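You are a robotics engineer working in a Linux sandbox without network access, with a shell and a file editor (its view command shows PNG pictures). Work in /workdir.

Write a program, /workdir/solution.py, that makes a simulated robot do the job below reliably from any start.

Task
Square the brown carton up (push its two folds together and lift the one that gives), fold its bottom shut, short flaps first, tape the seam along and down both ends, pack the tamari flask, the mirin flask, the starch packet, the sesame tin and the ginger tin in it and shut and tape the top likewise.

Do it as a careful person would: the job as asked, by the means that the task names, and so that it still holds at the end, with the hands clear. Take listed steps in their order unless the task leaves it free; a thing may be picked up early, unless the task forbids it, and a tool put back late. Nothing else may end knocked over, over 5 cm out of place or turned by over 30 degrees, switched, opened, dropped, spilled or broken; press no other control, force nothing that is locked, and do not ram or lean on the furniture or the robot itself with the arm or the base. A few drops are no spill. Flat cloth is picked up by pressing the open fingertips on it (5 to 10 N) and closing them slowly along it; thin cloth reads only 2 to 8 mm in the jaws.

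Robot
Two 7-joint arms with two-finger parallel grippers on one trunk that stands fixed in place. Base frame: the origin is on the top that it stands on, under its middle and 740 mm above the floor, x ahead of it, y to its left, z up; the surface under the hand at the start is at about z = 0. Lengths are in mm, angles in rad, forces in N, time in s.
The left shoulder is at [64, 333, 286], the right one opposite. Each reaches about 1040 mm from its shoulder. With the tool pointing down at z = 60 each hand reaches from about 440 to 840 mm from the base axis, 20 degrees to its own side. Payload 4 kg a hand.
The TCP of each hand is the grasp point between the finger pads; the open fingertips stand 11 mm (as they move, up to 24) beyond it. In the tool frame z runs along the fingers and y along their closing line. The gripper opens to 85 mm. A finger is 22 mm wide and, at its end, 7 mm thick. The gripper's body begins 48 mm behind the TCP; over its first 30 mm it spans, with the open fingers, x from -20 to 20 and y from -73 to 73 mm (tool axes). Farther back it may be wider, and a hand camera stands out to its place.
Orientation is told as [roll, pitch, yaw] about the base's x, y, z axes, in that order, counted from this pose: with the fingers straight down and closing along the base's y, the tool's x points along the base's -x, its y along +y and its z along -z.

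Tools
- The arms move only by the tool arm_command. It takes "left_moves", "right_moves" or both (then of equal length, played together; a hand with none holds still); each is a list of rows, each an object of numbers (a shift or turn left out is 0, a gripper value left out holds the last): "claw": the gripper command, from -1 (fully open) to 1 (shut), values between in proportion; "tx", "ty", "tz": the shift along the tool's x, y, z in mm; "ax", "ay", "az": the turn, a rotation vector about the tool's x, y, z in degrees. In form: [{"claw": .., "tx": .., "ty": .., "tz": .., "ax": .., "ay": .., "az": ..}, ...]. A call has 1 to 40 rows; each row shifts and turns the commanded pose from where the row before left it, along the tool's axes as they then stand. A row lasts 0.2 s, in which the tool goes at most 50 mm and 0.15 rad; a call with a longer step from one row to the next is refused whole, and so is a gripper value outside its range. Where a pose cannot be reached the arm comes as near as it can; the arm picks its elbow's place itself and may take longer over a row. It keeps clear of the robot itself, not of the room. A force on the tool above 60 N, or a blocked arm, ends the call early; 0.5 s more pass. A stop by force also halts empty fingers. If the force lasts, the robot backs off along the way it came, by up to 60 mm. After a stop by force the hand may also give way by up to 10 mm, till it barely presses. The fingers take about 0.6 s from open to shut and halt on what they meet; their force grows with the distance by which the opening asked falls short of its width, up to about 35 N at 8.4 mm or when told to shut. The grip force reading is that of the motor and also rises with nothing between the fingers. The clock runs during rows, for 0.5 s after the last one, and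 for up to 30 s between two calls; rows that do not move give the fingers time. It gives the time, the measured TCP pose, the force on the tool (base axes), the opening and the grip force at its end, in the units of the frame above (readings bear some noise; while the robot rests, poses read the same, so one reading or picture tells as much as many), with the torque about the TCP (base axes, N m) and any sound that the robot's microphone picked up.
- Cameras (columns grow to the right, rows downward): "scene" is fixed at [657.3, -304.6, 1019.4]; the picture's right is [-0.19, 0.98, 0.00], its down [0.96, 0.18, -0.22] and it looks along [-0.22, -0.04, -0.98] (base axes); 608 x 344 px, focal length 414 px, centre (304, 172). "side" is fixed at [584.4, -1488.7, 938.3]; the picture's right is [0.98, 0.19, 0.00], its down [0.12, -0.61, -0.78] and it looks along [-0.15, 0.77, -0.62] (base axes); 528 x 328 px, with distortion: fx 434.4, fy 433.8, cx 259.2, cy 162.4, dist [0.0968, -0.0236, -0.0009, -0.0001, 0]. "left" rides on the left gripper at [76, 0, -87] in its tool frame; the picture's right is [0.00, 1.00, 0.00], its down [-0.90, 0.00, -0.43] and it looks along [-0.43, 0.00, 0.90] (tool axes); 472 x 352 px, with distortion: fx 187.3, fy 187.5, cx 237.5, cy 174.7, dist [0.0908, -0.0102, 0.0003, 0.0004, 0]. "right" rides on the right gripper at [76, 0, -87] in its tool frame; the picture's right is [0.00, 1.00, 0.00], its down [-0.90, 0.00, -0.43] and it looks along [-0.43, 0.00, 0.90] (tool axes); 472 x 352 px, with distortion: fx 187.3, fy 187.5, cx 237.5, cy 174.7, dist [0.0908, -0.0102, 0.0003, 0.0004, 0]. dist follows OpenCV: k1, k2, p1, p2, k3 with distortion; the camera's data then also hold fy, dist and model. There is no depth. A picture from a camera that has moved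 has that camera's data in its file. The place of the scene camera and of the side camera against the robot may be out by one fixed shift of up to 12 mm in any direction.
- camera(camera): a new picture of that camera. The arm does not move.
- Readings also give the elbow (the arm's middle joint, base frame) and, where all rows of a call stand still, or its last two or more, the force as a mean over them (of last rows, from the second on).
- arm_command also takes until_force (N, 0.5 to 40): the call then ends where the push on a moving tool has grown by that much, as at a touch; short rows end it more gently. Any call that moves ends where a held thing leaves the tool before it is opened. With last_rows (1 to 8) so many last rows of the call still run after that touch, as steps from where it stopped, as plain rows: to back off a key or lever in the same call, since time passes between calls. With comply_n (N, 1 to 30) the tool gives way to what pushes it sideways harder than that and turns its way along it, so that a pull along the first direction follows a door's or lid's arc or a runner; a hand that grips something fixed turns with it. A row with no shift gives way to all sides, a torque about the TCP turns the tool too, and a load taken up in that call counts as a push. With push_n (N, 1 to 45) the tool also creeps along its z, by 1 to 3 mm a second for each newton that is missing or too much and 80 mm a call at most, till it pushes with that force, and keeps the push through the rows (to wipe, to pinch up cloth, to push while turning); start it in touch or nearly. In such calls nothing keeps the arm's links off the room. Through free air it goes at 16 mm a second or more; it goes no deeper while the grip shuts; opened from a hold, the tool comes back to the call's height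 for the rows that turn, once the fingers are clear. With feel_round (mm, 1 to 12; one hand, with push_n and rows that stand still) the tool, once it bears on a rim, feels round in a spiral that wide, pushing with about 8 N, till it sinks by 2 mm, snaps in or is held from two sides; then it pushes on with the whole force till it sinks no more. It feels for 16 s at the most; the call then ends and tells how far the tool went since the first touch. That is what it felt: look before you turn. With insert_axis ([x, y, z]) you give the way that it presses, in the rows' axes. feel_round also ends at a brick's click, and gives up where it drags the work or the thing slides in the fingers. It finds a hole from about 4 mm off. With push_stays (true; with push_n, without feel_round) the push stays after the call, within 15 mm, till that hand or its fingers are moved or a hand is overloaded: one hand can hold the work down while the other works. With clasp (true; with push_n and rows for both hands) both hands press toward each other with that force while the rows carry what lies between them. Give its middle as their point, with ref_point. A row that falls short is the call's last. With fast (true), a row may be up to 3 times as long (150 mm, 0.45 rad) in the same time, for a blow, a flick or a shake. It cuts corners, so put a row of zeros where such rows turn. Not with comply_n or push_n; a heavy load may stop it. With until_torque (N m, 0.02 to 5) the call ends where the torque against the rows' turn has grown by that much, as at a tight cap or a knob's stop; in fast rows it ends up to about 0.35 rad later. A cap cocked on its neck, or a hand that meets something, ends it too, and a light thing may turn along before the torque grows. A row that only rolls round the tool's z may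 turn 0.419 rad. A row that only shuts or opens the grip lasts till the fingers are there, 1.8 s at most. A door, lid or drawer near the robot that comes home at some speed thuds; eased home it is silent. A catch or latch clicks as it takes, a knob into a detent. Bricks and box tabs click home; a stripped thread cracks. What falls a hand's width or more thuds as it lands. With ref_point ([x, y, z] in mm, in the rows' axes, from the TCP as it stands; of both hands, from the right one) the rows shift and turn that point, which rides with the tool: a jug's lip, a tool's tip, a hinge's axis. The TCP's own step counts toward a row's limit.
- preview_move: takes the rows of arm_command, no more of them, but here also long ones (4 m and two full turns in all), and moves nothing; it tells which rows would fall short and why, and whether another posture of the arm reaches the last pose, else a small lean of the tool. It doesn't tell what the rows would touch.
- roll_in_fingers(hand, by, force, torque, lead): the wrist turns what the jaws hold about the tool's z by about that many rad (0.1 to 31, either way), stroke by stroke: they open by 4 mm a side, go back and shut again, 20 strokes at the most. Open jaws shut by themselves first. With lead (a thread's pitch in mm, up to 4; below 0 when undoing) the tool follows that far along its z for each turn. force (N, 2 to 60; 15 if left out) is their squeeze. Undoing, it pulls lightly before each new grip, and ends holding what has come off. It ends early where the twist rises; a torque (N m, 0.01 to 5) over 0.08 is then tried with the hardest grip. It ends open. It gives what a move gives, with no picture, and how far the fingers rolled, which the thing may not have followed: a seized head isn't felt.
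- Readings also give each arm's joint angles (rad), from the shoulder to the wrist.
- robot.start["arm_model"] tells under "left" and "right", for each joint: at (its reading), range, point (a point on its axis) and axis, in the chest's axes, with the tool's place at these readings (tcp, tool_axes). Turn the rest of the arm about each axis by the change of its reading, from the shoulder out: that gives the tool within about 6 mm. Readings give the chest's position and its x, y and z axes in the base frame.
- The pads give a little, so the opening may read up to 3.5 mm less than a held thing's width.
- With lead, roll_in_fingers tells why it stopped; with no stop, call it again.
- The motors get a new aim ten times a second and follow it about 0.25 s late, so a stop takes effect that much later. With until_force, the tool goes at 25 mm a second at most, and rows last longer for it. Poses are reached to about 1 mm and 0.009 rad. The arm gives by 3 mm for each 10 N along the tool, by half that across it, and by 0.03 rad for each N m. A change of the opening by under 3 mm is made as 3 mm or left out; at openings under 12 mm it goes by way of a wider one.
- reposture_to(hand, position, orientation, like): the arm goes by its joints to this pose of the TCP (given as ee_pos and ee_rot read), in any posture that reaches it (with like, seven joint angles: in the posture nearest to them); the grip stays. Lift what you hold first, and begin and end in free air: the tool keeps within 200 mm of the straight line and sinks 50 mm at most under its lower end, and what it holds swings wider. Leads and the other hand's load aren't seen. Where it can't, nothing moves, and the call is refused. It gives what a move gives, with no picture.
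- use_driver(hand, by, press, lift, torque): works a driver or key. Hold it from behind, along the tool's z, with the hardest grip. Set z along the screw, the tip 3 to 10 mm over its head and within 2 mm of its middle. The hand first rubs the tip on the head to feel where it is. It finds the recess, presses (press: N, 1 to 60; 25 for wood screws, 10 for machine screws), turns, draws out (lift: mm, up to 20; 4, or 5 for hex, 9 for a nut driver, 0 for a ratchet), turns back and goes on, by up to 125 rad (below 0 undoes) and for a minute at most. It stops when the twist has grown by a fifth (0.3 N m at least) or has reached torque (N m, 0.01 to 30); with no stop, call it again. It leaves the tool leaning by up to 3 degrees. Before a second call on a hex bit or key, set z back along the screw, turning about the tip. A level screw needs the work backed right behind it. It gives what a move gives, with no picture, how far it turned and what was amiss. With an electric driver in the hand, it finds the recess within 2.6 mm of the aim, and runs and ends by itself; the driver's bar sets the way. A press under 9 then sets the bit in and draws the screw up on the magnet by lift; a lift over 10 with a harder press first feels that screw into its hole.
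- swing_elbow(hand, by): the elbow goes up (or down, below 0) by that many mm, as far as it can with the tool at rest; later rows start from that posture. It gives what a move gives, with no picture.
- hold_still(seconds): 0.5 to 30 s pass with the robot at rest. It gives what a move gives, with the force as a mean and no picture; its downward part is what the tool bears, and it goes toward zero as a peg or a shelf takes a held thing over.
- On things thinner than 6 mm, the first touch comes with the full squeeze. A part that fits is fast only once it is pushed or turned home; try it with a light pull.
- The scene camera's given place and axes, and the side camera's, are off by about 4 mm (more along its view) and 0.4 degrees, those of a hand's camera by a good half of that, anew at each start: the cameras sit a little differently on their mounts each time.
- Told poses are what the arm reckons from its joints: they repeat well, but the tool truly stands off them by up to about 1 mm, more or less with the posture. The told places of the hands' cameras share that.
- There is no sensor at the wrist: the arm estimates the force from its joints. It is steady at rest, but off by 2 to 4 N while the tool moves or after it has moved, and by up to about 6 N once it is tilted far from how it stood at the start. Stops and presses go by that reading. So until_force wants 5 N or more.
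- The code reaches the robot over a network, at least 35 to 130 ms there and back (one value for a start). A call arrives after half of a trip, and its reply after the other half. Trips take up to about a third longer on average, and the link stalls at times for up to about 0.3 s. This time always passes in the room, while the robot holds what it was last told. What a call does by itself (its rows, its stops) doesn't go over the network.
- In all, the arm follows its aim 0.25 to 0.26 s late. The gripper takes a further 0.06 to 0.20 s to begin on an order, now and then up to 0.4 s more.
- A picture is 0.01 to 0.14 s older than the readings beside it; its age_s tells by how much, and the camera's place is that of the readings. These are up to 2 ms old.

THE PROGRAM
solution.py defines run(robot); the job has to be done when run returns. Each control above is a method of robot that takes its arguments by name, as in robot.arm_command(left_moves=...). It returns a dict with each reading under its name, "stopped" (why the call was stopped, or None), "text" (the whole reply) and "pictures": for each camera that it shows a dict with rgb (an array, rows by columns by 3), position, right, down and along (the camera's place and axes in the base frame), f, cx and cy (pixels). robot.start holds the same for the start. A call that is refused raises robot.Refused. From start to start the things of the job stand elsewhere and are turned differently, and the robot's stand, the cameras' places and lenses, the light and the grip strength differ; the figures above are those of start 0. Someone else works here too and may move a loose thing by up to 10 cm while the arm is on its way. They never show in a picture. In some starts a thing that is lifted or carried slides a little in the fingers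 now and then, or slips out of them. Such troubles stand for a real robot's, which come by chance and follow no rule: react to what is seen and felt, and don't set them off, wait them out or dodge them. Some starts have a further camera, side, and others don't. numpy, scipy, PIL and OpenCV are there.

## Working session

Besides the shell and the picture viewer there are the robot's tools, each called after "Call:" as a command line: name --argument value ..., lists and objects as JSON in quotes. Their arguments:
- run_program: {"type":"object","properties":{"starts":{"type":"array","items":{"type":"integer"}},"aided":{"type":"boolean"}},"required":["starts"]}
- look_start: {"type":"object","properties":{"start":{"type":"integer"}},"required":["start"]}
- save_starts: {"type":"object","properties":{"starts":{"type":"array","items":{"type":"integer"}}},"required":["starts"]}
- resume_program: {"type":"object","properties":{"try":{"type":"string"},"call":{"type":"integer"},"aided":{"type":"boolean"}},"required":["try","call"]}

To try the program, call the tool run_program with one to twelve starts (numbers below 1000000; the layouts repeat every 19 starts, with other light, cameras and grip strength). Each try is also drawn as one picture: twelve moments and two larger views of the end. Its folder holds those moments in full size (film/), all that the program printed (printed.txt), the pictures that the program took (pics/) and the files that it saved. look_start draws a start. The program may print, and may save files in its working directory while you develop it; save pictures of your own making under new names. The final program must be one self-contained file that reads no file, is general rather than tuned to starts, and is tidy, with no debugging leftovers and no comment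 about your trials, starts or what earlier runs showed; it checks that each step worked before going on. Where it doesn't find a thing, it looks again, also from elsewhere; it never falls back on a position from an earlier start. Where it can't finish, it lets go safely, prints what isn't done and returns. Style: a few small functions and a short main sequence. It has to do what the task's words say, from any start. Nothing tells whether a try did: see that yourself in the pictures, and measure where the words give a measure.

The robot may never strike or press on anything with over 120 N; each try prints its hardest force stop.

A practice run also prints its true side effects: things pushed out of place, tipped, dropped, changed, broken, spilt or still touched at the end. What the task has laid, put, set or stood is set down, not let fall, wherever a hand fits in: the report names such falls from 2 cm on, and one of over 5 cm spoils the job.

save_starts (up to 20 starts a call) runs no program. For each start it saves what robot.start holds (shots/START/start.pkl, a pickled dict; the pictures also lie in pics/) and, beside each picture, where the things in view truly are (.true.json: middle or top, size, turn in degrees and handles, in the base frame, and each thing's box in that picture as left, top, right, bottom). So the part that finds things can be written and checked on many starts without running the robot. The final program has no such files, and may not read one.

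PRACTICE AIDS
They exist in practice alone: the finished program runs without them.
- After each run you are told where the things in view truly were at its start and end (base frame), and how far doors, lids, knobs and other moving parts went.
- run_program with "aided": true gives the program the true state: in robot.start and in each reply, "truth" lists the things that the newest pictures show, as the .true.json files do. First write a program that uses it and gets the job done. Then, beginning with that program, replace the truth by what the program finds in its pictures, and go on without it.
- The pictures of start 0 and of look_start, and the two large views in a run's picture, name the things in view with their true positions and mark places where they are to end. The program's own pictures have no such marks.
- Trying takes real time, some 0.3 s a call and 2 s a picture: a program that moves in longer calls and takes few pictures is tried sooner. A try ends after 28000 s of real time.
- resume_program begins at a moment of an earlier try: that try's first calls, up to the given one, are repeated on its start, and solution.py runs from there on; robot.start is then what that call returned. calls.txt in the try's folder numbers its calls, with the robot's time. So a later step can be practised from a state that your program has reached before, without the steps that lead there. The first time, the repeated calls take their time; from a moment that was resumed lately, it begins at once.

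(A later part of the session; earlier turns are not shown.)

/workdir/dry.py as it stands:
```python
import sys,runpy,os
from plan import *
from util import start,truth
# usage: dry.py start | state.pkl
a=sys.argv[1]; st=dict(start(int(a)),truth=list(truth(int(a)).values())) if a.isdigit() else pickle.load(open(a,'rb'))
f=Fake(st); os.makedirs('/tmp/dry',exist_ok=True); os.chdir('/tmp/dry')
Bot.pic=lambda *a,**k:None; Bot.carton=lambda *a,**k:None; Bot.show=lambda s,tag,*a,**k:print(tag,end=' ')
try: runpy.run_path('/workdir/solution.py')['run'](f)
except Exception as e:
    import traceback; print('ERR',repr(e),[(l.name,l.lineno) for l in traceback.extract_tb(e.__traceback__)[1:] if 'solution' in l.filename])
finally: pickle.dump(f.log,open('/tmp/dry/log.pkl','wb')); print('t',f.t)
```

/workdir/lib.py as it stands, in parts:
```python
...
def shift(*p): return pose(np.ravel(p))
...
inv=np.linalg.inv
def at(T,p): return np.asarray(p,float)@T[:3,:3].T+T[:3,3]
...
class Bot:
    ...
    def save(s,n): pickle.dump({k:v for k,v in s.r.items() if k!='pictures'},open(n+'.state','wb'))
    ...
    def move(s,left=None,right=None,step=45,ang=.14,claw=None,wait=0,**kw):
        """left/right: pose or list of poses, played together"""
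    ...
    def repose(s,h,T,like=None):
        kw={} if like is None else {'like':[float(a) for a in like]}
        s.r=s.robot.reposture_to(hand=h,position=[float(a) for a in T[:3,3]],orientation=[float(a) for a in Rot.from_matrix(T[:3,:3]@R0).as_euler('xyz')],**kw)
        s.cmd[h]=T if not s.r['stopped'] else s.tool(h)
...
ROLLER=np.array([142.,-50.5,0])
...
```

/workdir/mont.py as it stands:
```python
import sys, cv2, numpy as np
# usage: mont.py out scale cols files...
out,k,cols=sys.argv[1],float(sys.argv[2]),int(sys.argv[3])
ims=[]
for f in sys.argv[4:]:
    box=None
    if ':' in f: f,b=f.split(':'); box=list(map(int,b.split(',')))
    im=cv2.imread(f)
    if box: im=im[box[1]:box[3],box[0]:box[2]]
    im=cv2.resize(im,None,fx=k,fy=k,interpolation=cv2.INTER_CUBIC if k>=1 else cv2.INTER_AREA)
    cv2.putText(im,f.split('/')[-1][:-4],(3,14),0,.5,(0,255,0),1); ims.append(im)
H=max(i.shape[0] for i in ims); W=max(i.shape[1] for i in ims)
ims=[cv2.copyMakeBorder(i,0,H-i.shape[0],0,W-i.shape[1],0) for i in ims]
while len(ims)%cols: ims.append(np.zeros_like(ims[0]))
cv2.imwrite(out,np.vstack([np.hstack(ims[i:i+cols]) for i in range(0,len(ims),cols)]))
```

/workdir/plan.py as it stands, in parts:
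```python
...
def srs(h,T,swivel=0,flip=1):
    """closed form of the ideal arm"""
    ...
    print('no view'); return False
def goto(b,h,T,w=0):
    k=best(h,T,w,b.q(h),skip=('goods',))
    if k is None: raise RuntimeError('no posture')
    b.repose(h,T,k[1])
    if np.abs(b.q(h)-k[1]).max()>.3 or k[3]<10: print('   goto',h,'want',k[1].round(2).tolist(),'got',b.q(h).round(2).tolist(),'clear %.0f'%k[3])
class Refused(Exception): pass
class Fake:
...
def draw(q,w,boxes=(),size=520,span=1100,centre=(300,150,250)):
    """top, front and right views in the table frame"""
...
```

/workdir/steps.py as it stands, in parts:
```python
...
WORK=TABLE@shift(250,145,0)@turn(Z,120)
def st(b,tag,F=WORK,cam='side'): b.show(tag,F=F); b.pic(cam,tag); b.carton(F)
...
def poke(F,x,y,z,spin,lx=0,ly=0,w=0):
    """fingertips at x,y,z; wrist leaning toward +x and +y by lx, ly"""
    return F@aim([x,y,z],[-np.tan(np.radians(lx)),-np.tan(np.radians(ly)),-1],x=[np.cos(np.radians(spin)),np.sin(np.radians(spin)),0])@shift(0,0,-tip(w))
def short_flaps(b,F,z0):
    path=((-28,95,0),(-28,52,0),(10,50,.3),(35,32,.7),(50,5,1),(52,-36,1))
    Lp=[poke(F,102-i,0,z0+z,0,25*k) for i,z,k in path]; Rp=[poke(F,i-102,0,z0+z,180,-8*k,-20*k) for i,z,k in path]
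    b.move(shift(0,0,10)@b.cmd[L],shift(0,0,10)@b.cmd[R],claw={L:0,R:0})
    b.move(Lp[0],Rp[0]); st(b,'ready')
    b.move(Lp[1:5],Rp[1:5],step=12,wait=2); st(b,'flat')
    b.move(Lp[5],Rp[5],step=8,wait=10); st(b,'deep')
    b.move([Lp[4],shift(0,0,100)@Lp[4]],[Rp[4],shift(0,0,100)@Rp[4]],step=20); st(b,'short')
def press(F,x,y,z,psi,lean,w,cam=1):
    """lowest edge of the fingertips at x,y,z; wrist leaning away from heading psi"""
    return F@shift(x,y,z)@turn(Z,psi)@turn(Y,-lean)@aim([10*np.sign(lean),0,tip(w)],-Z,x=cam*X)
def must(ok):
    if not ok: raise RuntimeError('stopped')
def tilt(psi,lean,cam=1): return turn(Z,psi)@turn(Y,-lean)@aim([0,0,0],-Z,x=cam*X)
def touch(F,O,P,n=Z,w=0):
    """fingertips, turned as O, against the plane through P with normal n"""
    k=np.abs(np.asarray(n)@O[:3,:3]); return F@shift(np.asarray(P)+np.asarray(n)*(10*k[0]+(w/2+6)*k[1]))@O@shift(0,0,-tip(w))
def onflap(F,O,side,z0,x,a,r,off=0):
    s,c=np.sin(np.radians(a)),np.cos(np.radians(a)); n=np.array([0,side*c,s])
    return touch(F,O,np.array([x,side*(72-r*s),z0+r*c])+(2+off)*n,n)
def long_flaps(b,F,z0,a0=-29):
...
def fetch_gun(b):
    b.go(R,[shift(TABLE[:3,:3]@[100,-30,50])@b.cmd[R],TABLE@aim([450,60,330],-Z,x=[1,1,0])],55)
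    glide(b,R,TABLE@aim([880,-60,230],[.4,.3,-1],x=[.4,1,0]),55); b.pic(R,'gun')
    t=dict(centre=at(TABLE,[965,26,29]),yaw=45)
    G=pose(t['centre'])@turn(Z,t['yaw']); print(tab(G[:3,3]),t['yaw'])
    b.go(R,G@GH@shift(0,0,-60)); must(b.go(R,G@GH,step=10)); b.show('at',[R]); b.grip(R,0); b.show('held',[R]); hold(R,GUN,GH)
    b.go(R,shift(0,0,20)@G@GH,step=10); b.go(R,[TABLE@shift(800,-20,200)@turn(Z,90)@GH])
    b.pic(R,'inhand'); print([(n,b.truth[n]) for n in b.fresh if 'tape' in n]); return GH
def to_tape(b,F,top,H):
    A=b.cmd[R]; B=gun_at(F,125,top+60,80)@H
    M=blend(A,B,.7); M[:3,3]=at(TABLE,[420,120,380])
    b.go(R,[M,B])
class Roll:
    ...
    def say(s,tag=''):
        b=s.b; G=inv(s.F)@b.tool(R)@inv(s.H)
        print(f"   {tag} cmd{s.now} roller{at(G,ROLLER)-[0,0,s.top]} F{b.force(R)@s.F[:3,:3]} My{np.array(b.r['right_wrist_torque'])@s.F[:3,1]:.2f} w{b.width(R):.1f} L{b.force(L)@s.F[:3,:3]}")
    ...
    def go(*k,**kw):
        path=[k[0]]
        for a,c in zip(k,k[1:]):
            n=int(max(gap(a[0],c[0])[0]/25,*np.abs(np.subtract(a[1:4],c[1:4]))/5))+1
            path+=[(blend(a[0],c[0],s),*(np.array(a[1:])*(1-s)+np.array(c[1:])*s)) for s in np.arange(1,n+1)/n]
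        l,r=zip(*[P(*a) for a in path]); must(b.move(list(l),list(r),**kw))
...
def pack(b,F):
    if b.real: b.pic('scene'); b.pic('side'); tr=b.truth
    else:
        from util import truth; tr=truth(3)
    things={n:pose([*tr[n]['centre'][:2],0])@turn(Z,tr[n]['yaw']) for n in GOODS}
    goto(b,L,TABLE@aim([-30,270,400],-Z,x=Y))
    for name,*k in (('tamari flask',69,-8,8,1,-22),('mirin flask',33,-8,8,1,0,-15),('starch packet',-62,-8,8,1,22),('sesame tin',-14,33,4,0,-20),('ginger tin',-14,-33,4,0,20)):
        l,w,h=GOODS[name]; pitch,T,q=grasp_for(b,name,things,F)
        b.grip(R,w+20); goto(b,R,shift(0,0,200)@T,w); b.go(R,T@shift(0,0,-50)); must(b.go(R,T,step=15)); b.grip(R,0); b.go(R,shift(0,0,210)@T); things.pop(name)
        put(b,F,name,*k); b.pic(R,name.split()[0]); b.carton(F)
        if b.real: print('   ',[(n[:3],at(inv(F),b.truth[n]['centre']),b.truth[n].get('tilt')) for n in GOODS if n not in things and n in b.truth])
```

Call:
resume_program --try "050_start3" --call 162 --aided true

```text
start 3: the program ran to its end; ended at 580 s after 102 calls; force stops 0; side effects: none; picture: runs/051_start3/film.png
truly, at the start (base frame, mm): brown carton middle [422.0, -502.0, 2.0], turned -53.0 degrees; tamari flask middle [211.0, -491.0, 17.0], turned -105.0 degrees; brown carton inside top [389.0, -527.0, 74.0], turned -53.0 degrees; mirin flask middle [281.0, -375.0, 17.0], turned -45.0 degrees; starch packet middle [331.0, -287.0, 18.0], turned 30.0 degrees; sesame tin middle [398.0, -211.0, 19.0], turned -22.0 degrees; ginger tin middle [503.0, -323.0, 20.0], turned -163.0 degrees; brown carton left wall middle [404.0, -478.0, 8.0], turned to 2.0 degrees (shut 90.0, open 0.0); brown carton left bottom flap middle [340.0, -526.0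, 8.0], turned to 0.0 degrees (shut 90.0, open 0.0); brown carton left top flap middle [468.0, -430.0, 8.0], turned to 0.0 degrees (shut 90.0, open 0.0); brown carton front bottom flap middle [355.0, -552.0, 2.0], turned to 0.0 degrees (shut 90.0, open 0.0); brown carton front top flap middle [490.0, -452.0, 2.0], turned to 0.0 degrees (shut 90.0, open 0.0); brown carton back wall middle [506.0, -614.0, 11.0], turned to 178.0 degrees (shut 90.0, open 0.0); brown carton back bottom flap middle [439.0, -664.0, 11.0], turned to 0.0 degrees (shut 90.0, open 0.0); brown carton back top flap middle [573.0, -564.0, 11.0], turned to 0.0 degrees (shut 90.0, open 0.0); brown carton right wall middle [524.0, -639.0, 4.0], turned to 2.0 degrees (shut 90.0, open 0.0)
truly, at the end (base frame, mm): brown carton middle [209.0, -56.0, 50.0], turned 74.0 degrees; tamari flask middle [305.0, -5.0, 24.0], turned 164.0 degrees; brown carton inside top [278.0, -76.0, 8.0], turned 74.0 degrees; mirin flask middle [285.0, -61.0, 20.0], turned 166.0 degrees; starch packet middle [262.0, -149.0, 25.0], turned 166.0 degrees; sesame tin middle [236.0, -84.0, 25.0], turned 155.0 degrees; ginger tin middle [302.0, -106.0, 26.0], turned -4.0 degrees; brown carton left top flap middle [251.0, -172.0, 130.0], turned to 0.5 degrees (shut 90.0, open 0.0); brown carton right top flap middle [306.0, 24.0, 130.0], turned to 0.5 degrees (shut 90.0, open 0.0); brown carton back top flap middle [357.0, -95.0, 132.0], turned to -16.3 degrees (shut 90.0, open 0.0); brown carton front top flap middle [199.0, -53.0, 132.0], turned to -16.5 degrees (shut 90.0, open 0.0); brown carton left wall middle [250.0, -172.0, 50.0], turned to 88.4 degrees (shut 90.0, open 0.0); brown carton right wall middle [306.0, 24.0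, 50.0], turned to 88.4 degrees (shut 90.0, open 0.0); brown carton back wall middle [348.0, -92.0, 50.0], turned to 91.6 degrees (shut 90.0, open 0.0); brown carton right bottom flap middle [297.0, -11.0, 5.0], turned to 89.7 degrees (shut 90.0, open 0.0); brown carton left bottom flap middle [259.0, -137.0, 5.0], turned to 89.7 degrees (shut 90.0, open 0.0)
truly, parts that move: brown carton left wall turns from 90 (shut) to 0 (open) degrees: 2 at the start, 2 to 88.4 on the way, 88.4 at the end; brown carton left bottom flap turns from 90 (shut) to 0 (open) degrees: 0 at the start, 0 to 89.9 on the way, 89.7 at the end; brown carton left top flap turns from 90 (shut) to 0 (open) degrees: 0 at the start, -1.5 to 0.5 on the way, 0.5 at the end; brown carton front bottom flap turns from 90 (shut) to 0 (open) degrees: 0 at the start, 0 to 90.3 on the way, 90.1 at the end; brown carton front top flap turns from 90 (shut) to 0 (open) degrees: 0 at the start, -104.8 to 3.3 on the way, -16.5 at the end; brown carton back wall turns from 90 (shut) to 0 (open) degrees: 178 at the start, 91.6 to 178 on the way, 91.6 at the end; brown carton back bottom flap turns from 90 (shut) to 0 (open) degrees: 0 at the start, 0 to 90.2 on the way, 90 at the end; brown carton back top flap turns from 90 (shut) to 0 (open) degrees: 0 at the start, -100.9 to 3.4 on the way, -16.3 at the end
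ray([ 89.8, -11.8,  24. ]), 0), ('mir', array([30.7, -6.2, 20. ]), 0)]
  grasp starch packet pitch 0 clear 24 [0.16, 0.5, -0.0, 2.41, 0.0, 0.23, 0.37]
[441] put starch packet: R p[-53.7  -7.7  53.3] e0.7/0.3 F[ 2.4  0.  -0.2] w44.4
   carton [ 3.1 67.4 50. ] [200.0, 96.0, 4.0] yaw 37.0 tilt 90  bbf=90 btf=-53 bw=92 ftf=-55 ltf=-2 lw=88 rbf=90 rtf=-0 rw=88
    [('sta', array([-73.2,  -7.6,  25. ]), 0), ('tam', array([ 76.4, -12.7,  24. ]), 0), ('mir', array([17.9, -6.4, 20. ]), 0)]
  grasp sesame tin pitch 8 clear 27 [0.23, 0.56, 0.0, 2.24, -0.41, 0.29, -1.8]
[475] put sesame tin: R p[-13.5  24.4  53.9] e3.6/0.3 F[ 0.4 -3.2  7.5] w44.8
   carton [16.4 69.7 50. ] [200.0, 96.0, 4.0] yaw 36.0 tilt 90  bbf=90 btf=-53 bw=92 ftf=-55 lbf=90 ltf=-2 lw=88 rtf=-0 rw=88
    [('sta', array([-61.5,  -4. ,  25. ]), 0), ('tam', array([ 87.8, -12.7,  24. ]), 0), ('mir', array([29.9, -5.6, 20. ]), 0), ('ses', array([-4.1, 33.7, 26. ]), 1)]
  grasp ginger tin pitch 8 clear 28 [-0.09, 0.68, 0.0, 1.89, -0.26, 0.57, -1.49]
[502] put ginger tin: R p[-13.7 -24.3  55.1] e2.9/0.3 F[-0.1  0.7  7.6] w42.8
   carton [16.4 69.7 50. ] [200.0, 96.0, 4.0] yaw 36.0 tilt 90  btf=-53 bw=92 fbf=90 ftf=-55 lbf=90 ltf=-2 lw=88 rtf=-0 rw=88
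    [('sta', array([-61.5,  -4. ,  25. ]), 0), ('tam', array([ 87.8, -12.7,  24. ]), 0), ('mir', array([29.9, -5.6, 20. ]), 0), ('ses', array([-3.7, 35.9, 25. ]), 7), ('gin', array([-10.9, -33.4,  27. ]), 10)]
   box off [10.1 10.9  0. ] -4.0
[536] unsplay: L p[ -5.5  85.  175.1] e0.9/0.1 F[-0.6  0.8 -0.6] w0.0 R p[ -0.2 -84.3 175.7] e0.4/0.1 F[-0.4 -2.2  0.1] w0.0
   carton [ 0.7 72.4 50. ] [200.0, 96.0, 4.0] yaw 36.0 tilt 90  bbf=90 btf=3 bw=92 fbf=90 ftf=3 ltf=-2 lw=88 rtf=-0 rw=88
[537] unsplayed: L p[ -5.4 100.3 235.3] e1.2/0.1 F[0.4 0.2 0.3] w0.0 R p[ -0.  -99.4 235.5] e0.3/0.2 F[-0.3 -0.3 -0.7] w0.0
   carton [ 0.7 72.4 50. ] [200.0, 96.0, 4.0] yaw 36.0 tilt 90  bbf=90 btf=-16 bw=92 fbf=90 ftf=-16 ltf=-2 lw=88 rtf=-0 rw=88
   box off [10.1 10.9  0. ] -4.0
[573] pinched: L p[102.5  -0.  153.9] e0.5/0.4 F[ 0.9 -1.3  0.1] w3.6 R p[-101.7    0.4  154. ] e0.6/0.3 F[ 1.3 -0.3 -0.2] w3.6
[577] shoved: L p[101.8  -0.2 155.3] e0.6/0.4 F[-0.1 -2.  -1.7] w3.6 R p[-102.4    0.5  155.1] e0.9/0.4 F[-1.7  0.7 -3. ] w3.6
[580] back: L p[102.3   0.1 224. ] e0.4/0.5 F[-0.  -0.7  0.7] w24.8 R p[-101.9    0.7  223.5] e0.7/0.4 F[-0.2 -1.5 -0.2] w24.8
   carton [-0.6 72.6 50. ] [200.0, 96.0, 4.0] yaw 74.0 tilt 90  btf=-16 bw=92 ftf=-16 lbf=90 ltf=0 lw=88 rbf=90 rtf=0 rw=88
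```

```bash
cd /workdir; head -12 runs/051_start3/printed.txt | cut -c1-220; python mont.py v/m.png 1 3 runs/051_start3/{tamari,mirin,starch,sesame,ginger,view3right}.png; tail -1 runs/051_start3/calls.txt
```

```text
   box off [-3. 14.  0.] -2.0
  grasp tamari flask pitch 16 clear 26 [-1.1, 0.56, -0.0, 2.4, -0.45, 0.43, -0.3]
[390] put tamari flask: R p[62.9 -6.5 53.5] e4.9/0.5 F[-0.4  0.6  7.8] w32.8
   carton [-0.2 71.2 50. ] [200.0, 96.0, 4.0] yaw 38.0 tilt 90  bbf=90 btf=-53 bw=92 ftf=-55 lbf=90 ltf=-0 lw=88 rtf=-0 rw=88
    [('tam', array([74.3, -7.3, 24. ]), 0)]
  grasp mirin flask pitch 16 clear 37 [-0.37, 0.58, -0.0, 2.32, -0.23, 0.52, -0.2]
[417] put mirin flask: R p[32.1 -7.  48.4] e2.9/0.5 F[-3.9  1.4  6.5] w32.8
   carton [15.1 68.1 50. ] [200.0, 96.0, 4.0] yaw 38.0 tilt 90  bbf=90 btf=-53 bw=92 ftf=-55 ltf=-0 lw=88 rbf=90 rtf=-0 rw=88
    [('tam', array([ 89.8, -11.8,  24. ]), 0), ('mir', array([30.7, -6.2, 20. ]), 0)]
  grasp starch packet pitch 0 clear 24 [0.16, 0.5, -0.0, 2.41, 0.0, 0.23, 0.37]
[441] put starch packet: R p[-53.7  -7.7  53.3] e0.7/0.3 F[ 2.4  0.  -0.2] w44.4
   carton [ 3.1 67.4 50. ] [200.0, 96.0, 4.0] yaw 37.0 tilt 90  bbf=90 btf=-53 bw=92 ftf=-55 ltf=-2 lw=88 rbf=90 rtf=-0 rw=88
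264 579.6 s camera
```

View /workdir/v/m.png

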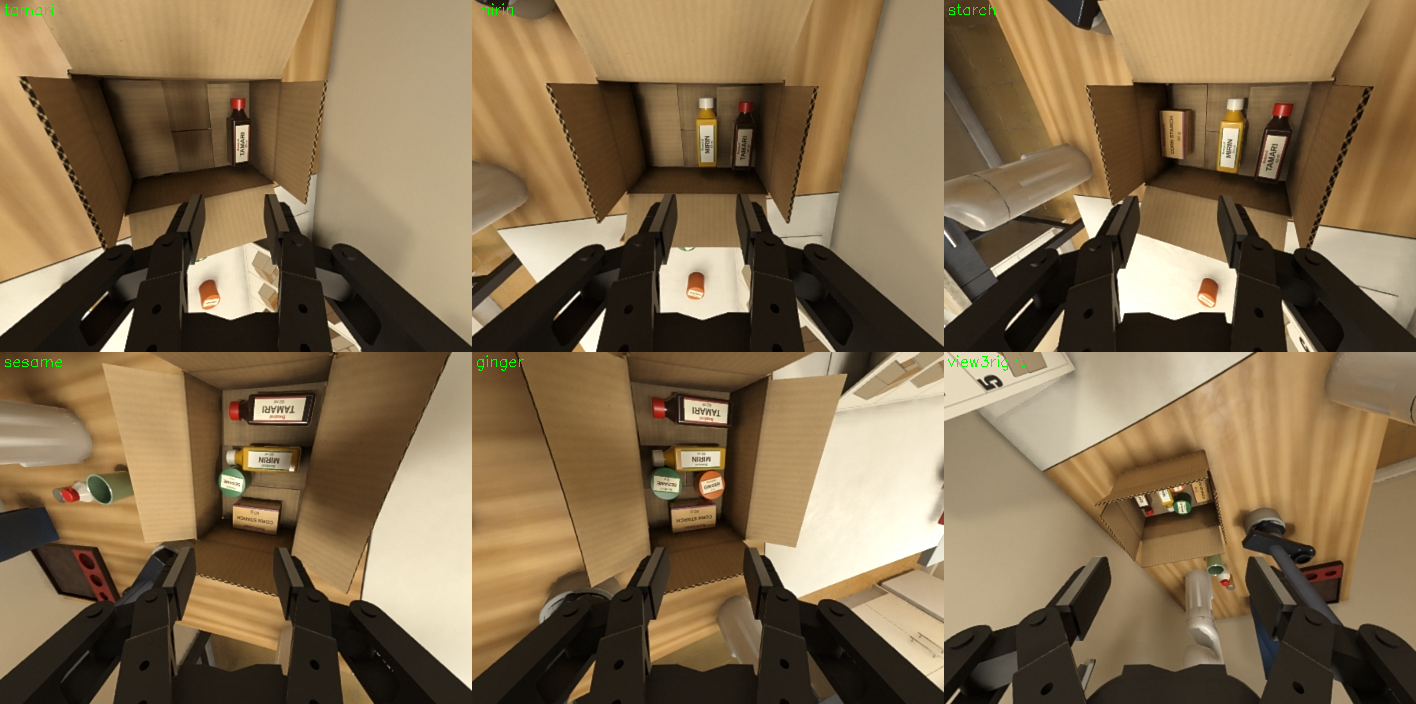

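```bash
cd /workdir; python - <<'E'
s=open('steps.py').read()
s=s.replace("(('tamari flask',69,-8,8,1,-22),('mirin flask',33,-8,8,1,0,-15),('starch packet',-62,-8,8,1,22),('sesame tin',-14,33,4,0,-20),('ginger tin',-14,-33,4,0,20))","(('tamari flask',72,-8,8,1,-25),('mirin flask',31,-8,8,1,0),('starch packet',-63,-8,8,1,25),('sesame tin',-19,33,4,0,-20),('ginger tin',-19,-33,4,0,20))")
s+='''
def short_flaps(b,F,z0):
    path=((-28,95,0),(-28,52,0),(10,50,.3),(35,32,.7),(50,5,1),(52,-33,1))
    Lp=[poke(F,102-i,0,z0+z,0,25*k) for i,z,k in path]; Rp=[poke(F,i-102,0,z0+z,180,-8*k,-20*k) for i,z,k in path]
    b.move(b.cmd[L],b.cmd[R],claw={L:0,R:0}); goto(b,R,Rp[0]); goto(b,L,Lp[0])
    must(b.move(Lp[1:5],Rp[1:5],step=12,wait=2))
    must(b.move(Lp[5],Rp[5],step=8,wait=10)); st(b,'deep')
    b.move([Lp[4],shift(0,0,100)@Lp[4]],[Rp[4],shift(0,0,100)@Rp[4]],step=20); st(b,'short')
def long_flaps(b,F,z0,af,ab):
    OH=tilt(295,27,-1); OR=tilt(40,35,1)
    Rh=lambda z: touch(F,tilt(90,15),[0,-38,z0+z],w=85)
    b.move(shift(F[:3,1]*60)@b.cmd[L],shift(F[:3,1]*-60)@b.cmd[R],claw={R:85}); goto(b,L,onflap(F,OH,1,z0,-30,af,115,10)); goto(b,R,Rh(100),85)
    must(b.move([onflap(F,OH,1,z0,-30,af,60,12)]*2,[Rh(25),Rh(-12)],step=20)); st(b,'l0')
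    must(b.go(L,[onflap(F,OH,1,z0,-30,a,55-a/6) for a in np.linspace(af,30,6)],step=8,wait=2)); st(b,'l1')
    must(b.go(L,[onflap(F,OH,1,z0,-30,a,55-a/6) for a in range(40,91,10)]+[onflap(F,OH,1,z0,-30,90,40,-4)],step=12,wait=2)); st(b,'l2')
    must(b.go(R,[Rh(20),Rh(100)],step=20)); b.go(R,onflap(F,OR,-1,z0,30,ab,120,40),0); st(b,'l3')
    must(b.go(R,[onflap(F,OR,-1,z0,30,ab,55,15)]+[onflap(F,OR,-1,z0,30,a,52-a/20) for a in np.linspace(ab,90,12)]+[onflap(F,OR,-1,z0,35,90,47,-4)],step=12,wait=2)); st(b,'l4')
    b.go(L,touch(F,OH,[-55,0,z0+3],w=65),65,step=8,wait=2); st(b,'l5')
    b.go(L,touch(F,OH,[-55,0,z0-3],w=65),step=8,wait=2); b.go(R,touch(F,OR,[40,-45,z0+80])); st(b,'l6')
'''
open('steps.py','w').write(s)
E
cat > solution.py <<'E'
import sys; sys.path.insert(0,'/workdir')
from steps import *
def run(robot):
    b=Bot(robot); F=WORK
    short_flaps(b,F,96); long_flaps(b,F,98,-16,-16); b.save('end')
E
python dry.py runs/051_start3/end.state 2>&1 | grep -v -e Warn -e q0= | cut -c1-200
```

```text
   ! 3 r.joint 18 [0.61, 0.02, 0.0, 2.35, 0.0, 0.77, -2.44]; l.wall 5
   ! 4 l.wall -15
deep    ! 5 l.wall -4
short    ! 7 l.arms -13; l.mast 22
   ! 9 l.mast 22
l0 l1    ! 11 l.arms 20
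l2    ! 12 r.arms 7
   ! 13 r.leaflet2 -8
l3    ! 14 r.leaflet2 -10
l4 l5    ! 17 r.arms 19
l6 t 46.600000000000115
```

```bash
cd /workdir; cat > dv.py <<'E'
import sys
from steps import *
G=pickle.load(open('/tmp/dry/log.pkl','rb')); ims=[]
for k in sys.argv[1:]:
    q,w=G[int(k)]; print(k,q[L].round(2).tolist(),q[R].round(2).tolist()); ims.append(draw(q,w,[(WORK,(-104,-74,0),(104,74,100))],size=420))
cv2.imwrite('v/m.png',np.vstack(ims))
E
python dv.py 4 7 13
```

```text
4 [0.39, 0.57, -0.4, 2.16, -0.62, 0.31, -1.43] [0.39, 0.49, -0.04, 2.21, -0.49, 0.69, -1.86]
7 [1.33, 0.47, -0.55, 1.73, -2.45, -1.31, -2.31] [0.36, 0.29, 0.05, 1.88, -0.33, 1.22, -2.0]
13 [1.21, 0.66, -0.44, 1.78, -2.27, -1.05, -2.32] [0.25, 0.51, 0.14, 1.67, -0.68, 1.26, 2.21]
```

View /workdir/v/m.png

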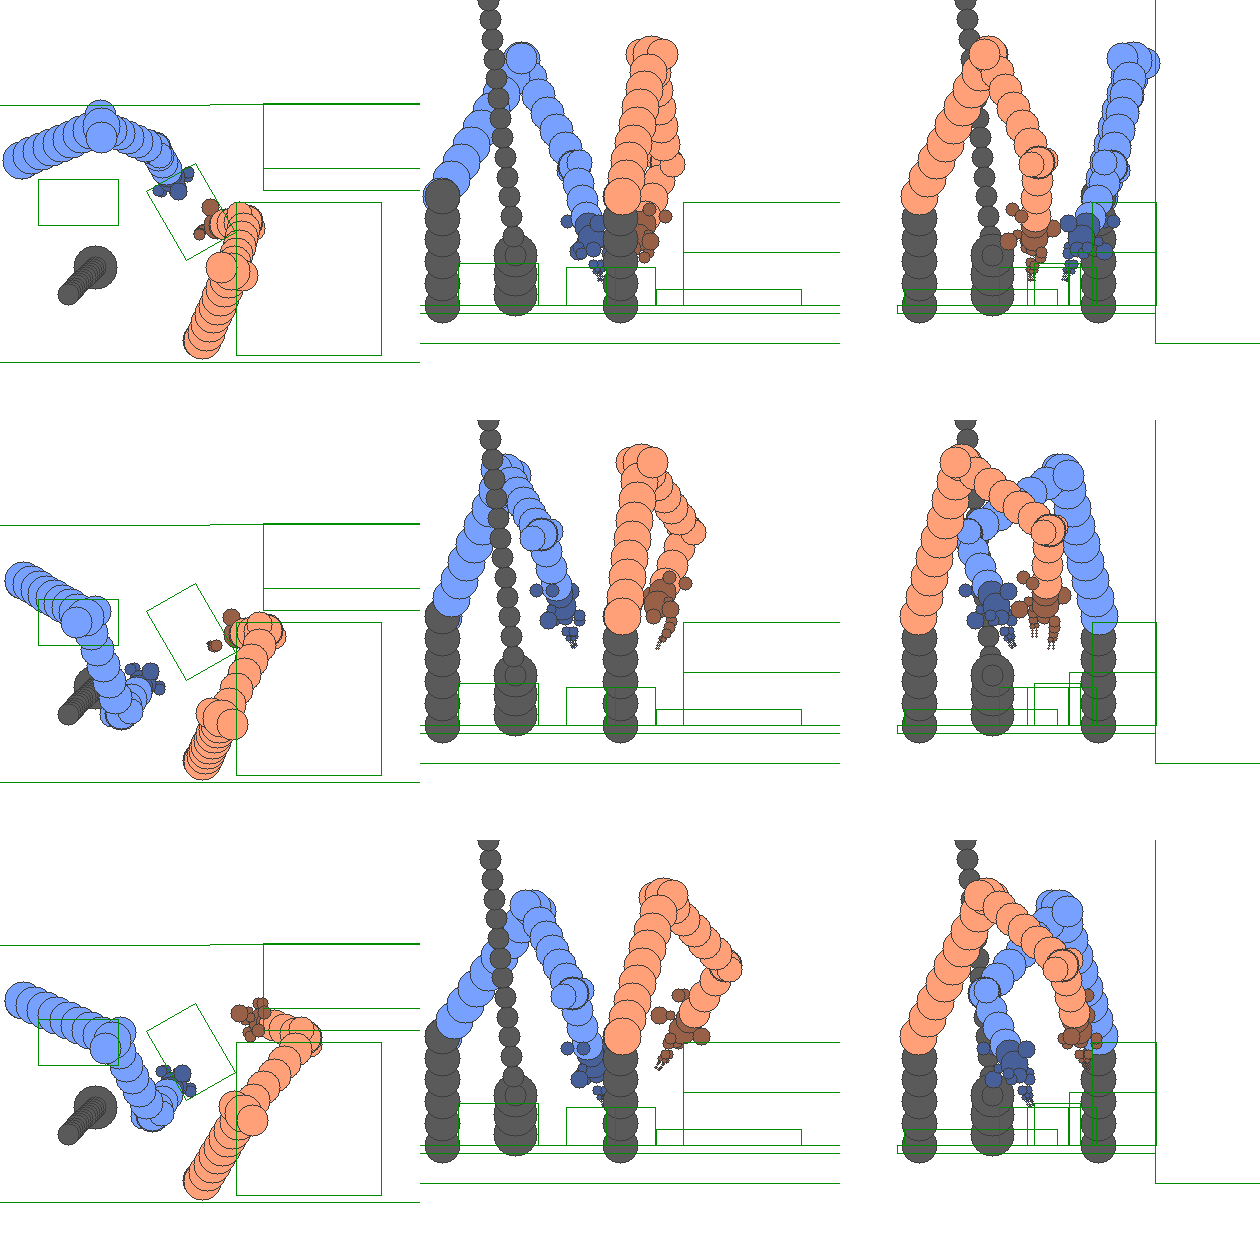

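```bash
cd /workdir; python - <<'E'
s=open('plan.py').read()
a=s.index('def goto'); e=s.index('class Refused')
s=s[:a]+'''def goto(b,h,T,w=0,sw=0):
    q=srs(h,T,np.radians(sw))
    if q is None: raise RuntimeError('no posture')
    b.repose(h,T,q)
    if np.abs(b.q(h)-q).max()>.3: print('   goto',h,'want',q.round(2).tolist(),'got',b.q(h).round(2).tolist())
'''+s[e:]
open('plan.py','w').write(s)
s=open('steps.py').read()
s=s.replace("OH=tilt(295,27,-1); OR=tilt(40,35,1)","OH=tilt(295,27,-1); OR=tilt(38,33,1)").replace("b.go(R,onflap(F,OR,-1,z0,30,ab,120,40),0)","b.go(R,onflap(F,OR,-1,z0,20,ab,105,14),0)").replace("[onflap(F,OR,-1,z0,30,ab,55,15)]+[onflap(F,OR,-1,z0,30,a,52-a/20)","[onflap(F,OR,-1,z0,20,ab,55,12)]+[onflap(F,OR,-1,z0,25,a,52-a/20)").replace("onflap(F,OR,-1,z0,35,90,47,-4)","onflap(F,OR,-1,z0,25,90,47,-4)")
s+='''
def tape(b,F,top,H):
    OH=tilt(295,27,-1); r=Roll(b,F,top,H,(125,60,80))
    r((135,30,85),(135,-65,85),step=20); r((100,-65,85),step=3,wait=2); r.say('wall'); r((100,-5,85),(98,4,85),(60,4,80)); r.say('top'); st(b,'t1')
    b.go(L,[touch(F,OH,[-55,0,top+30],w=85),touch(F,OH,[40,115,top+60],w=85)],85); st(b,'t2')
    r((-15,1,55)); r.say(); r((-90,-2,30.5)); r.say('near')
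    b.go(L,[touch(F,OH,[45,0,top+30],w=85),touch(F,OH,[45,0,top-6],w=85)],step=15); st(b,'t3')
    r((-105,-2,30),(-112,-3,30),(-117,-8,30),(-117,-16,30),step=3); r.say('round')
    ax=(b.cmd[R][:3,:3].T@F[:3,0]).tolist(); b.go(R,b.cmd[R],wait=4,push_n=7,insert_axis=ax); r.say('push')
    b.go(R,shift(0,0,-44)@b.cmd[R],step=4,push_n=7,insert_axis=ax); r.say('down'); st(b,'t4')
    c=at(inv(F)@b.cmd[R]@inv(H),ROLLER); r.now=np.array([c[0],c[2]-top,30]); r((c[0],c[2]-top,54)); r.say('cut')
    r((c[0]-40,c[2]-top,54),(-170,60,50),step=20); st(b,'t5')
'''
open('steps.py','w').write(s)
E
cat > solution.py <<'E'
import sys; sys.path.insert(0,'/workdir')
from steps import *
def run(robot):
    b=Bot(robot); F=WORK
    short_flaps(b,F,96); long_flaps(b,F,98,-16,-16); b.save('mid'); H=fetch_gun(b); to_tape(b,F,100,H); tape(b,F,100,H); b.save('end')
E
python dry.py runs/051_start3/end.state 2>&1 | grep -v -e Warn -e q0= -e roller | cut -c1-200
```

```text
   ! 3 r.joint 18 [0.61, 0.02, 0.0, 2.35, 0.0, 0.77, -2.44]; l.wall 5
   ! 4 l.wall -15
deep    ! 5 l.wall -4
short    ! 7 l.mast 2
   ! 9 l.mast 4
l0    ! 10 l.mast 13
l1    ! 11 l.arms 20
l2    ! 12 r.arms 7
   ! 13 r.leaflet2 9
l3    ! 14 r.leaflet2 12
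l4    ! 15 l.arms 24
l5    ! 16 l.arms 24
   ! 17 r.arms 13
l6 [965.  26.  29.] 45
at held    ! 23 r.leaflet 20; r.table 9
[]
   ! 25 r.joint 15 [0.27, 0.41, 0.01, 1.32, -0.42, 1.89, -0.26]
   ! 26 r.joint 18 [0.58, 0.72, -0.03, 1.11, -0.69, 1.86, -0.84]; r.wall -2; r.arms 22
   ! 27 r.wall 1; r.arms 23
   ! 28 r.joint 25 [0.54, 0.67, -0.02, 1.28, -0.66, 1.8, -0.72]
t1    ! 29 l.mast -1
   ! 32 l.mast 13
   ! 37 r.goods 15; r.joint 9 [-0.36, 0.36, 0.19, 1.89, -0.23, 1.95, 0.7]
t5 t 101.40000000000074
```

```bash
cd /workdir; python - <<'E'
s=open('steps.py').read()
s=s.replace("goto(b,R,Rp[0]); goto(b,L,Lp[0])","goto(b,R,Rp[0]); goto(b,L,Lp[0],sw=-20)").replace("r((135,30,85),(135,-65,85),step=20)","r((127,30,85),(127,-65,85),step=20)")
s=s.replace("goto(b,L,onflap(F,OH,1,z0,-30,af,115,10))","goto(b,L,onflap(F,OH,1,z0,-30,af,105,0))").replace("[40,115,top+60]","[40,105,top+70]")
s=s.replace("OH=tilt(295,27,-1)","OH=tilt(302,26,-1)")
open('steps.py','w').write(s)
E
python dry.py runs/051_start3/end.state 2>&1 | grep -v -e Warn -e q0= -e roller | cut -c1-200
```

```text
   ! 2 l.wall -20
   ! 3 l.wall -99; r.joint 18 [0.61, 0.02, 0.0, 2.35, 0.0, 0.77, -2.44]
   ! 4 l.wall -99
deep    ! 5 l.wall -100
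short    ! 6 l.wall -80
   ! 7 l.wall -68; l.mast 22
   ! 9 l.mast 20
l0    ! 10 l.mast 25
l1    ! 11 l.arms 18
l2    ! 12 r.arms 6
   ! 13 r.leaflet2 9
l3    ! 14 r.leaflet2 12
l4    ! 15 l.arms 23
l5    ! 16 l.arms 23
   ! 17 r.arms 11
l6 [965.  26.  29.] 45
at held    ! 23 r.leaflet 20; r.table 9
[]
   ! 25 r.joint 15 [0.27, 0.41, 0.01, 1.32, -0.42, 1.89, -0.26]
   ! 26 r.joint 18 [0.53, 0.65, -0.03, 1.18, -0.7, 1.86, -0.77]; r.arms 7; r.wall 5
   ! 27 r.wall 7; r.arms 8
   ! 28 r.arms 15; r.joint 25 [0.53, 0.67, -0.02, 1.28, -0.66, 1.79, -0.72]
t1    ! 29 l.mast 24
   ! 37 r.goods 15; r.joint 9 [-0.36, 0.36, 0.19, 1.89, -0.23, 1.95, 0.7]
t5 t 101.00000000000074
```

```bash
cd /workdir; sed -i 's/sw=-20/sw=15/; s/r((127,30,85),(127,-65,85),step=20)/r((127,30,82),(127,-65,82),step=20)/; s/r((100,-65,85),step=3/r((100,-65,82),step=3/; s/r((100,-5,85),(98,4,85)/r((100,-5,82),(98,4,82)/' steps.py; python dry.py runs/051_start3/end.state 2>&1 | grep -v -e Warn -e q0= -e roller | cut -c1-200 | tr '\n' ' '
```

```text
   ! 3 r.joint 18 [0.61, 0.02, 0.0, 2.35, 0.0, 0.77, -2.44] deep short    ! 7 l.mast 22    ! 9 l.mast 20 l0    ! 10 l.mast 25 l1    ! 11 l.arms 18 l2    ! 12 r.arms 6    ! 13 r.leaflet2 9 l3    ! 14 r.leaflet2 12 l4    ! 15 l.arms 23 l5    ! 16 l.arms 23    ! 17 r.arms 11 l6 [965.  26.  29.] 45 at held    ! 23 r.leaflet 20; r.table 9 []    ! 25 r.joint 15 [0.27, 0.41, 0.01, 1.32, -0.42, 1.89, -0.26]    ! 26 r.joint 20 [0.53, 0.64, -0.04, 1.2, -0.7, 1.84, -0.75]; r.arms 13; r.wall 22    ! 27 r.wall 24; r.arms 14    ! 28 r.arms 21 t1    ! 29 l.mast 24    ! 37 r.goods 15; r.joint 9 [-0.36, 0.36, 0.19, 1.89, -0.23, 1.95, 0.7] t5 t 100.80000000000074 
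```

Call:
resume_program --try "051_start3" --call 264 --aided true

```text
start 3: the program ran to its end; ended at 709 s after 54 calls; force stops 0; side effects: carton back top is still touched; carton front top is still touched; tape gun is still touched; picture: runs/052_start3/film.png
truly, at the start (base frame, mm): brown carton middle [422.0, -502.0, 2.0], turned -53.0 degrees; tamari flask middle [211.0, -491.0, 17.0], turned -105.0 degrees; brown carton inside top [389.0, -527.0, 74.0], turned -53.0 degrees; mirin flask middle [281.0, -375.0, 17.0], turned -45.0 degrees; starch packet middle [331.0, -287.0, 18.0], turned 30.0 degrees; sesame tin middle [398.0, -211.0, 19.0], turned -22.0 degrees; ginger tin middle [503.0, -323.0, 20.0], turned -163.0 degrees; brown carton left wall middle [404.0, -478.0, 8.0], turned to 2.0 degrees (shut 90.0, open 0.0); brown carton left bottom flap middle [340.0, -526.0, 8.0], turned to 0.0 degrees (shut 90.0, open 0.0); brown carton left top flap middle [468.0, -430.0, 8.0], turned to 0.0 degrees (shut 90.0, open 0.0); brown carton front bottom flap middle [355.0, -552.0, 2.0], turned to 0.0 degrees (shut 90.0, open 0.0); brown carton front top flap middle [490.0, -452.0, 2.0], turned to 0.0 degrees (shut 90.0, open 0.0); brown carton back wall middle [506.0, -614.0, 11.0], turned to 178.0 degrees (shut 90.0, open 0.0); brown carton back bottom flap middle [439.0, -664.0, 11.0], turned to 0.0 degrees (shut 90.0, open 0.0); brown carton back top flap middle [573.0, -564.0, 11.0], turned to 0.0 degrees (shut 90.0, open 0.0); brown carton right wall middle [524.0, -639.0, 4.0], turned to 2.0 degrees (shut 90.0, open 0.0)
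truly, at the end (base frame, mm): brown carton middle [201.0, -57.0, 50.0], turned 73.0 degrees; brown carton inside top [270.0, -77.0, 8.0], turned 73.0 degrees; starch packet middle [257.0, -140.0, 25.0], turned 164.0 degrees; ginger tin middle [301.0, -89.0, 23.0], turned 24.0 degrees; brown carton right top flap middle [291.0, -12.0, 94.0], turned to 90.0 degrees (shut 90.0, open 0.0); brown carton back top flap middle [306.0, -84.0, 98.0], turned to 90.3 degrees (shut 90.0, open 0.0); brown carton front top flap middle [236.0, -67.0, 98.0], turned to 90.3 degrees (shut 90.0, open 0.0); red tape gun middle [221.0, -293.0, 304.0], turned 73.0 degrees; brown carton right wall middle [300.0, 23.0, 50.0], turned to 88.4 degrees (shut 90.0, open 0.0); brown carton back wall middle [340.0, -94.0, 50.0], turned to 91.6 degrees (shut 90.0, open 0.0); brown carton right bottom flap middle [291.0, -12.0, 5.0], turned to 89.7 degrees (shut 90.0, open 0.0); brown carton left top flap middle [251.0, -138.0, 94.0], turned to 90.0 degrees (shut 90.0, open 0.0); brown carton back bottom flap middle [306.0, -84.0, 2.0], turned to 90.0 degrees (shut 90.0, open 0.0); brown carton front bottom flap middle [236.0, -67.0, 2.0], turned to 90.0 degrees (shut 90.0, open 0.0); brown carton left bottom flap middle [251.0, -138.0, 5.0], turned to 89.7 degrees (shut 90.0, open 0.0); brown carton left wall middle [242.0, -173.0, 50.0], turned to 88.4 degrees (shut 90.0, open 0.0)
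truly, parts that move: brown carton left wall turns from 90 (shut) to 0 (open) degrees: 2 at the start, 2 to 88.4 on the way, 88.4 at the end; brown carton left bottom flap turns from 90 (shut) to 0 (open) degrees: 0 at the start, 0 to 89.9 on the way, 89.7 at the end; brown carton left top flap turns from 90 (shut) to 0 (open) degrees: 0 at the start, -0.5 to 127.4 on the way, 90 at the end; brown carton front bottom flap turns from 90 (shut) to 0 (open) degrees: 0 at the start, 0 to 90.2 on the way, 90 at the end; brown carton front top flap turns from 90 (shut) to 0 (open) degrees: 0 at the start, -55.1 to 90.8 on the way, 90.3 at the end; brown carton back wall turns from 90 (shut) to 0 (open) degrees: 178 at the start, 91.6 to 178 on the way, 91.6 at the end; brown carton back bottom flap turns from 90 (shut) to 0 (open) degrees: 0 at the start, 0 to 90.1 on the way, 90 at the end; brown carton back top flap turns from 90 (shut) to 0 (open) degrees: 0 at the start, -53 to 90.3 on the way, 90.3 at the end
0.9 -2. ] w54.8
[666] held: R p[ 675.4 -715.3   25.9] e1.6/0.2 F[ 0.1  0.  -1.6] w22.0
[('red tape gun', {'name': 'red tape gun', 'centre': [550.0, -583.0, 200.0], 'size': [307.0, 125.0, 58.0], 'yaw': 45.0, 'tilt': 1, 'foot_top_z': [170.0, 231.0], 'handles': [[496.0, -661.0, 201.0]]})]
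       heard: rip
   wall cmd[100. -65.  82.] roller[109.    1.7 -63.6] F[ 5.8  0.  -3.3] My-1.15 w22.4 L[ 0.1  0.2 10.8]
       heard: snap, rip, rip, rip
   top cmd[60.  4. 80.] roller[58.  -0.2  7.4] F[ 0.1 -0.4  3. ] My-0.33 w22.4 L[-0.2  0.1 10.3]
[683] t1: L p[-60.3   5.4 119.2] e4.9/0.4 F[-0.2  0.1 10.3] w66.4 R p[ 56.5   3.3 307.2] e4.1/0.1 F[ 0.1 -0.4  3. ] w22.4
   carton [-3.6 80.1 50. ] [200.0, 96.0, 4.0] yaw 74.0 tilt 90  bbf=90 btf=90 bw=92 ftf=90 lbf=90 ltf=90 lw=88 rtf=90
[685] t2: L p[ 37.7 109.3 183.7] e0.7/0.1 F[ 0.3 -1.2  0.5] w85.2 R p[ 56.6   3.4 307.2] e4.0/0.1 F[ 0.1 -0.3  3.1] w22.4
   carton [-3.6 80.1 50. ] [200.0, 96.0, 4.0] yaw 74.0 tilt 90  btf=90 fbf=90 ftf=90 ltf=90 lw=88 rbf=90 rtf=90 rw=88
       heard: rip, rip
    cmd[-15.   1.  55.] roller[-13.4   1.4   6.5] F[ 1.3 -2.4  3.5] My-0.67 w22.0 L[ 0.3 -1.2  0.4]
       heard: rip, rip, rip
   near cmd[-90.   -2.   30.5] roller[-88.2   1.7   6.1] F[-0.2 -0.8  3.8] My-1.22 w22.4 L[ 0.3 -1.3  0.4]
[695] t3: L p[ 43.2   3.8 113.5] e6.2/0.1 F[ 3.3  1.  15.4] w85.6 R p[-244.5    5.1  230.6] e4.4/1.5 F[-0.2 -0.7  3.8] w22.4
   carton [-3.6 80.1 50. ] [200.0, 96.0, 4.0] yaw 74.0 tilt 90  bbf=90 btf=90 bw=92 ftf=90 ltf=90 rbf=90 rtf=90 rw=88
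   round cmd[-117.  -16.   30.] roller[-120.     0.5  -15.2] F[-1.2 -0.8 -3.7] My-0.06 w22.0 L[ 3.3  0.9 15.3]
   push cmd[-117.  -16.   30.] roller[-116.1    0.   -16. ] F[-4.1 -1.1 -3.4] My0.21 w22.0 L[ 3.2  0.8 15.3]
       heard: rip, rip, snap, rip
   down cmd[-117.  -16.   30.] roller[-115.1    0.4  -60.2] F[-7.9 -1.2 -2.1] My0.61 w22.0 L[ 3.2  0.8 15.2]
[703] t4: L p[ 43.2   3.7 113.5] e6.2/0.1 F[ 3.2  0.8 15.2] w85.6 R p[-266.4    3.2  170.3] e0.0/0.0 F[-7.9 -1.2 -2.1] w22.0
   carton [-3.6 80.1 50. ] [200.0, 96.0, 4.0] yaw 74.0 tilt 90  bbf=90 btf=90 bw=92 ftf=90 ltf=90 rbf=90 rtf=90 rw=88
       heard: snap
   cut cmd[-115.1  -60.2   54. ] roller[-117.5    0.7  -60.1] F[-7.6 -0.5 -1.8] My0.88 w22.4 L[ 3.1  0.6 15.3]
[709] t5: L p[ 43.2   3.7 113.5] e6.2/0.2 F[ 3.3  0.6 15.3] w85.6 R p[-272.7    4.   331.9] e1.9/1.2 F[-0.9 -1.4 -4.2] w22.4
   carton [-3.6 80.1 50. ] [200.0, 96.0, 4.0] yaw 73.0 tilt 90  bbf=90 btf=90 bw=92 ftf=90 ltf=90 rbf=90 rtf=90 rw=88
```

```bash
cd /workdir; head -20 runs/052_start3/printed.txt | cut -c1-200; python mont.py v/m.png 1 3 runs/052_start3/{l0,l2,l4,t1,t3,t5}.png; awk '$2>672 && $2<686' runs/052_start3/calls.txt
```

```text
[605] deep: L p[59.7  0.6 84.6] e0.7/0.2 F[-3.1 -1.5  2.4] w0.0 R p[-51.8  -8.9  87.9] e3.2/0.7 F[ 0.2 -0.6  6.9] w0.0
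   carton [-0.7 80.9 50. ] [200.0, 96.0, 4.0] yaw 73.0 tilt 90  bbf=90 btf=-48 bw=92 lbf=90 ltf=127 lw=88 rbf=90 rtf=132 rw=88
[607] short: L p[ 61.9   0.3 222.4] e0.4/0.2 F[-1.1 -0.8 -1. ] w0.0 R p[-55.2  -8.5 223.2] e0.4/0.2 F[-0.7 -0.3  0.8] w0.0
   carton [-0.7 80.9 50. ] [200.0, 96.0, 4.0] yaw 73.0 tilt 90  btf=-30 bw=92 ftf=-15 lbf=90 ltf=71 lw=88 rbf=90 rtf=74 rw=88
[631] l0: L p[-34.9 121.9 170.1] e0.6/0.2 F[ 0.2 -1.8  0.2] w0.0 R p[  0.2 -40.8  99. ] e0.9/0.3 F[-0.2 -0.6  3.2] w85.2
   carton [-0.7 80.9 50. ] [200.0, 96.0, 4.0] yaw 73.0 tilt 90  bbf=90 btf=-30 bw=92 ftf=-15 ltf=100 lw=88 rbf=90 rtf=101 rw=88
[635] l1: L p[-35.6  64.  167.5] e0.3/0.2 F[-0.6 -0.3  2.8] w0.0 R p[  0.1 -40.9  98.5] e0.5/0.3 F[ 0.6 -1.3  2.6] w85.2
   carton [-0.7 80.9 50. ] [200.0, 96.0, 4.0] yaw 73.0 tilt 90  bbf=90 btf=-30 bw=92 ftf=36 ltf=101 lw=88 rbf=90 rtf=101 rw=88
[637] l2: L p[-36.   38.9 125.1] e3.9/0.3 F[-1.7 -2.6  7.4] w0.0 R p[  0.1 -40.9  98.5] e0.4/0.3 F[ 0.5 -1.2  2.6] w85.2
   carton [-0.7 80.9 50. ] [200.0, 96.0, 4.0] yaw 73.0 tilt 90  bbf=90 btf=-30 bw=92 ftf=91 ltf=101 lw=88 rbf=90 rtf=101 rw=88
[641] l3: L p[-36.   39.  125.4] e4.1/0.3 F[-1.3 -2.4  8.1] w0.0 R p[   9.3 -135.6  211.4] e0.9/0.3 F[-0.8 -0.8  1.9] w0.0
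   carton [-0.7 80.9 50. ] [200.0, 96.0, 4.0] yaw 73.0 tilt 90  bbf=90 btf=-30 bw=92 fbf=90 ftf=90 lbf=90 ltf=90 lw=88 rtf=90
[646] l4: L p[-35.9  39.1 125.4] e4.1/0.3 F[-1.4 -2.4  8. ] w0.0 R p[ 14.9 -31.4 125.1] e4.0/0.3 F[ 0.7  0.4 10.6] w0.0
   carton [-0.7 80.9 50. ] [200.0, 96.0, 4.0] yaw 73.0 tilt 90  bbf=90 btf=90 bw=92 ftf=90 lbf=90 ltf=90 lw=88 rtf=90 rw=88
[648] l5: L p[-58.3   6.8 121.2] e1.0/0.2 F[0.4 0.5 3.4] w65.6 R p[ 14.7 -31.7 125.1] e3.9/0.3 F[ 0.5  0.  10.7] w0.0
   carton [-0.7 80.9 50. ] [200.0, 96.0, 4.0] yaw 73.0 tilt 90  bbf=90 btf=90 bw=92 ftf=89 lbf=90 ltf=90 lw=88 rtf=90 rw=88
[651] l6: L p[-58.6   6.  119.4] e4.8/0.3 F[ 1.3  1.3 10.5] w66.4 R p[ 28.6 -53.1 203.2] e1.3/0.2 F[-1.  -0.4  0.6] w0.0
   carton [-0.7 80.9 50. ] [200.0, 96.0, 4.0] yaw 73.0 tilt 90  bbf=90 btf=90 bw=92 fbf=90 ftf=90 lbf=90 ltf=90 lw=88 rtf=90
[965.  26.  29.] 45
[664] at: R p[ 675.4 -714.6   25.4] e1.6/0.2 F[ 0.9 -0.9 -2. ] w54.8
301 672.7 s arm_command
302 674.7 s arm_command
303 677.7 s arm_command
304 682.9 s arm_command
305 683.0 s camera
306 684.7 s arm_command
307 684.8 s camera
```

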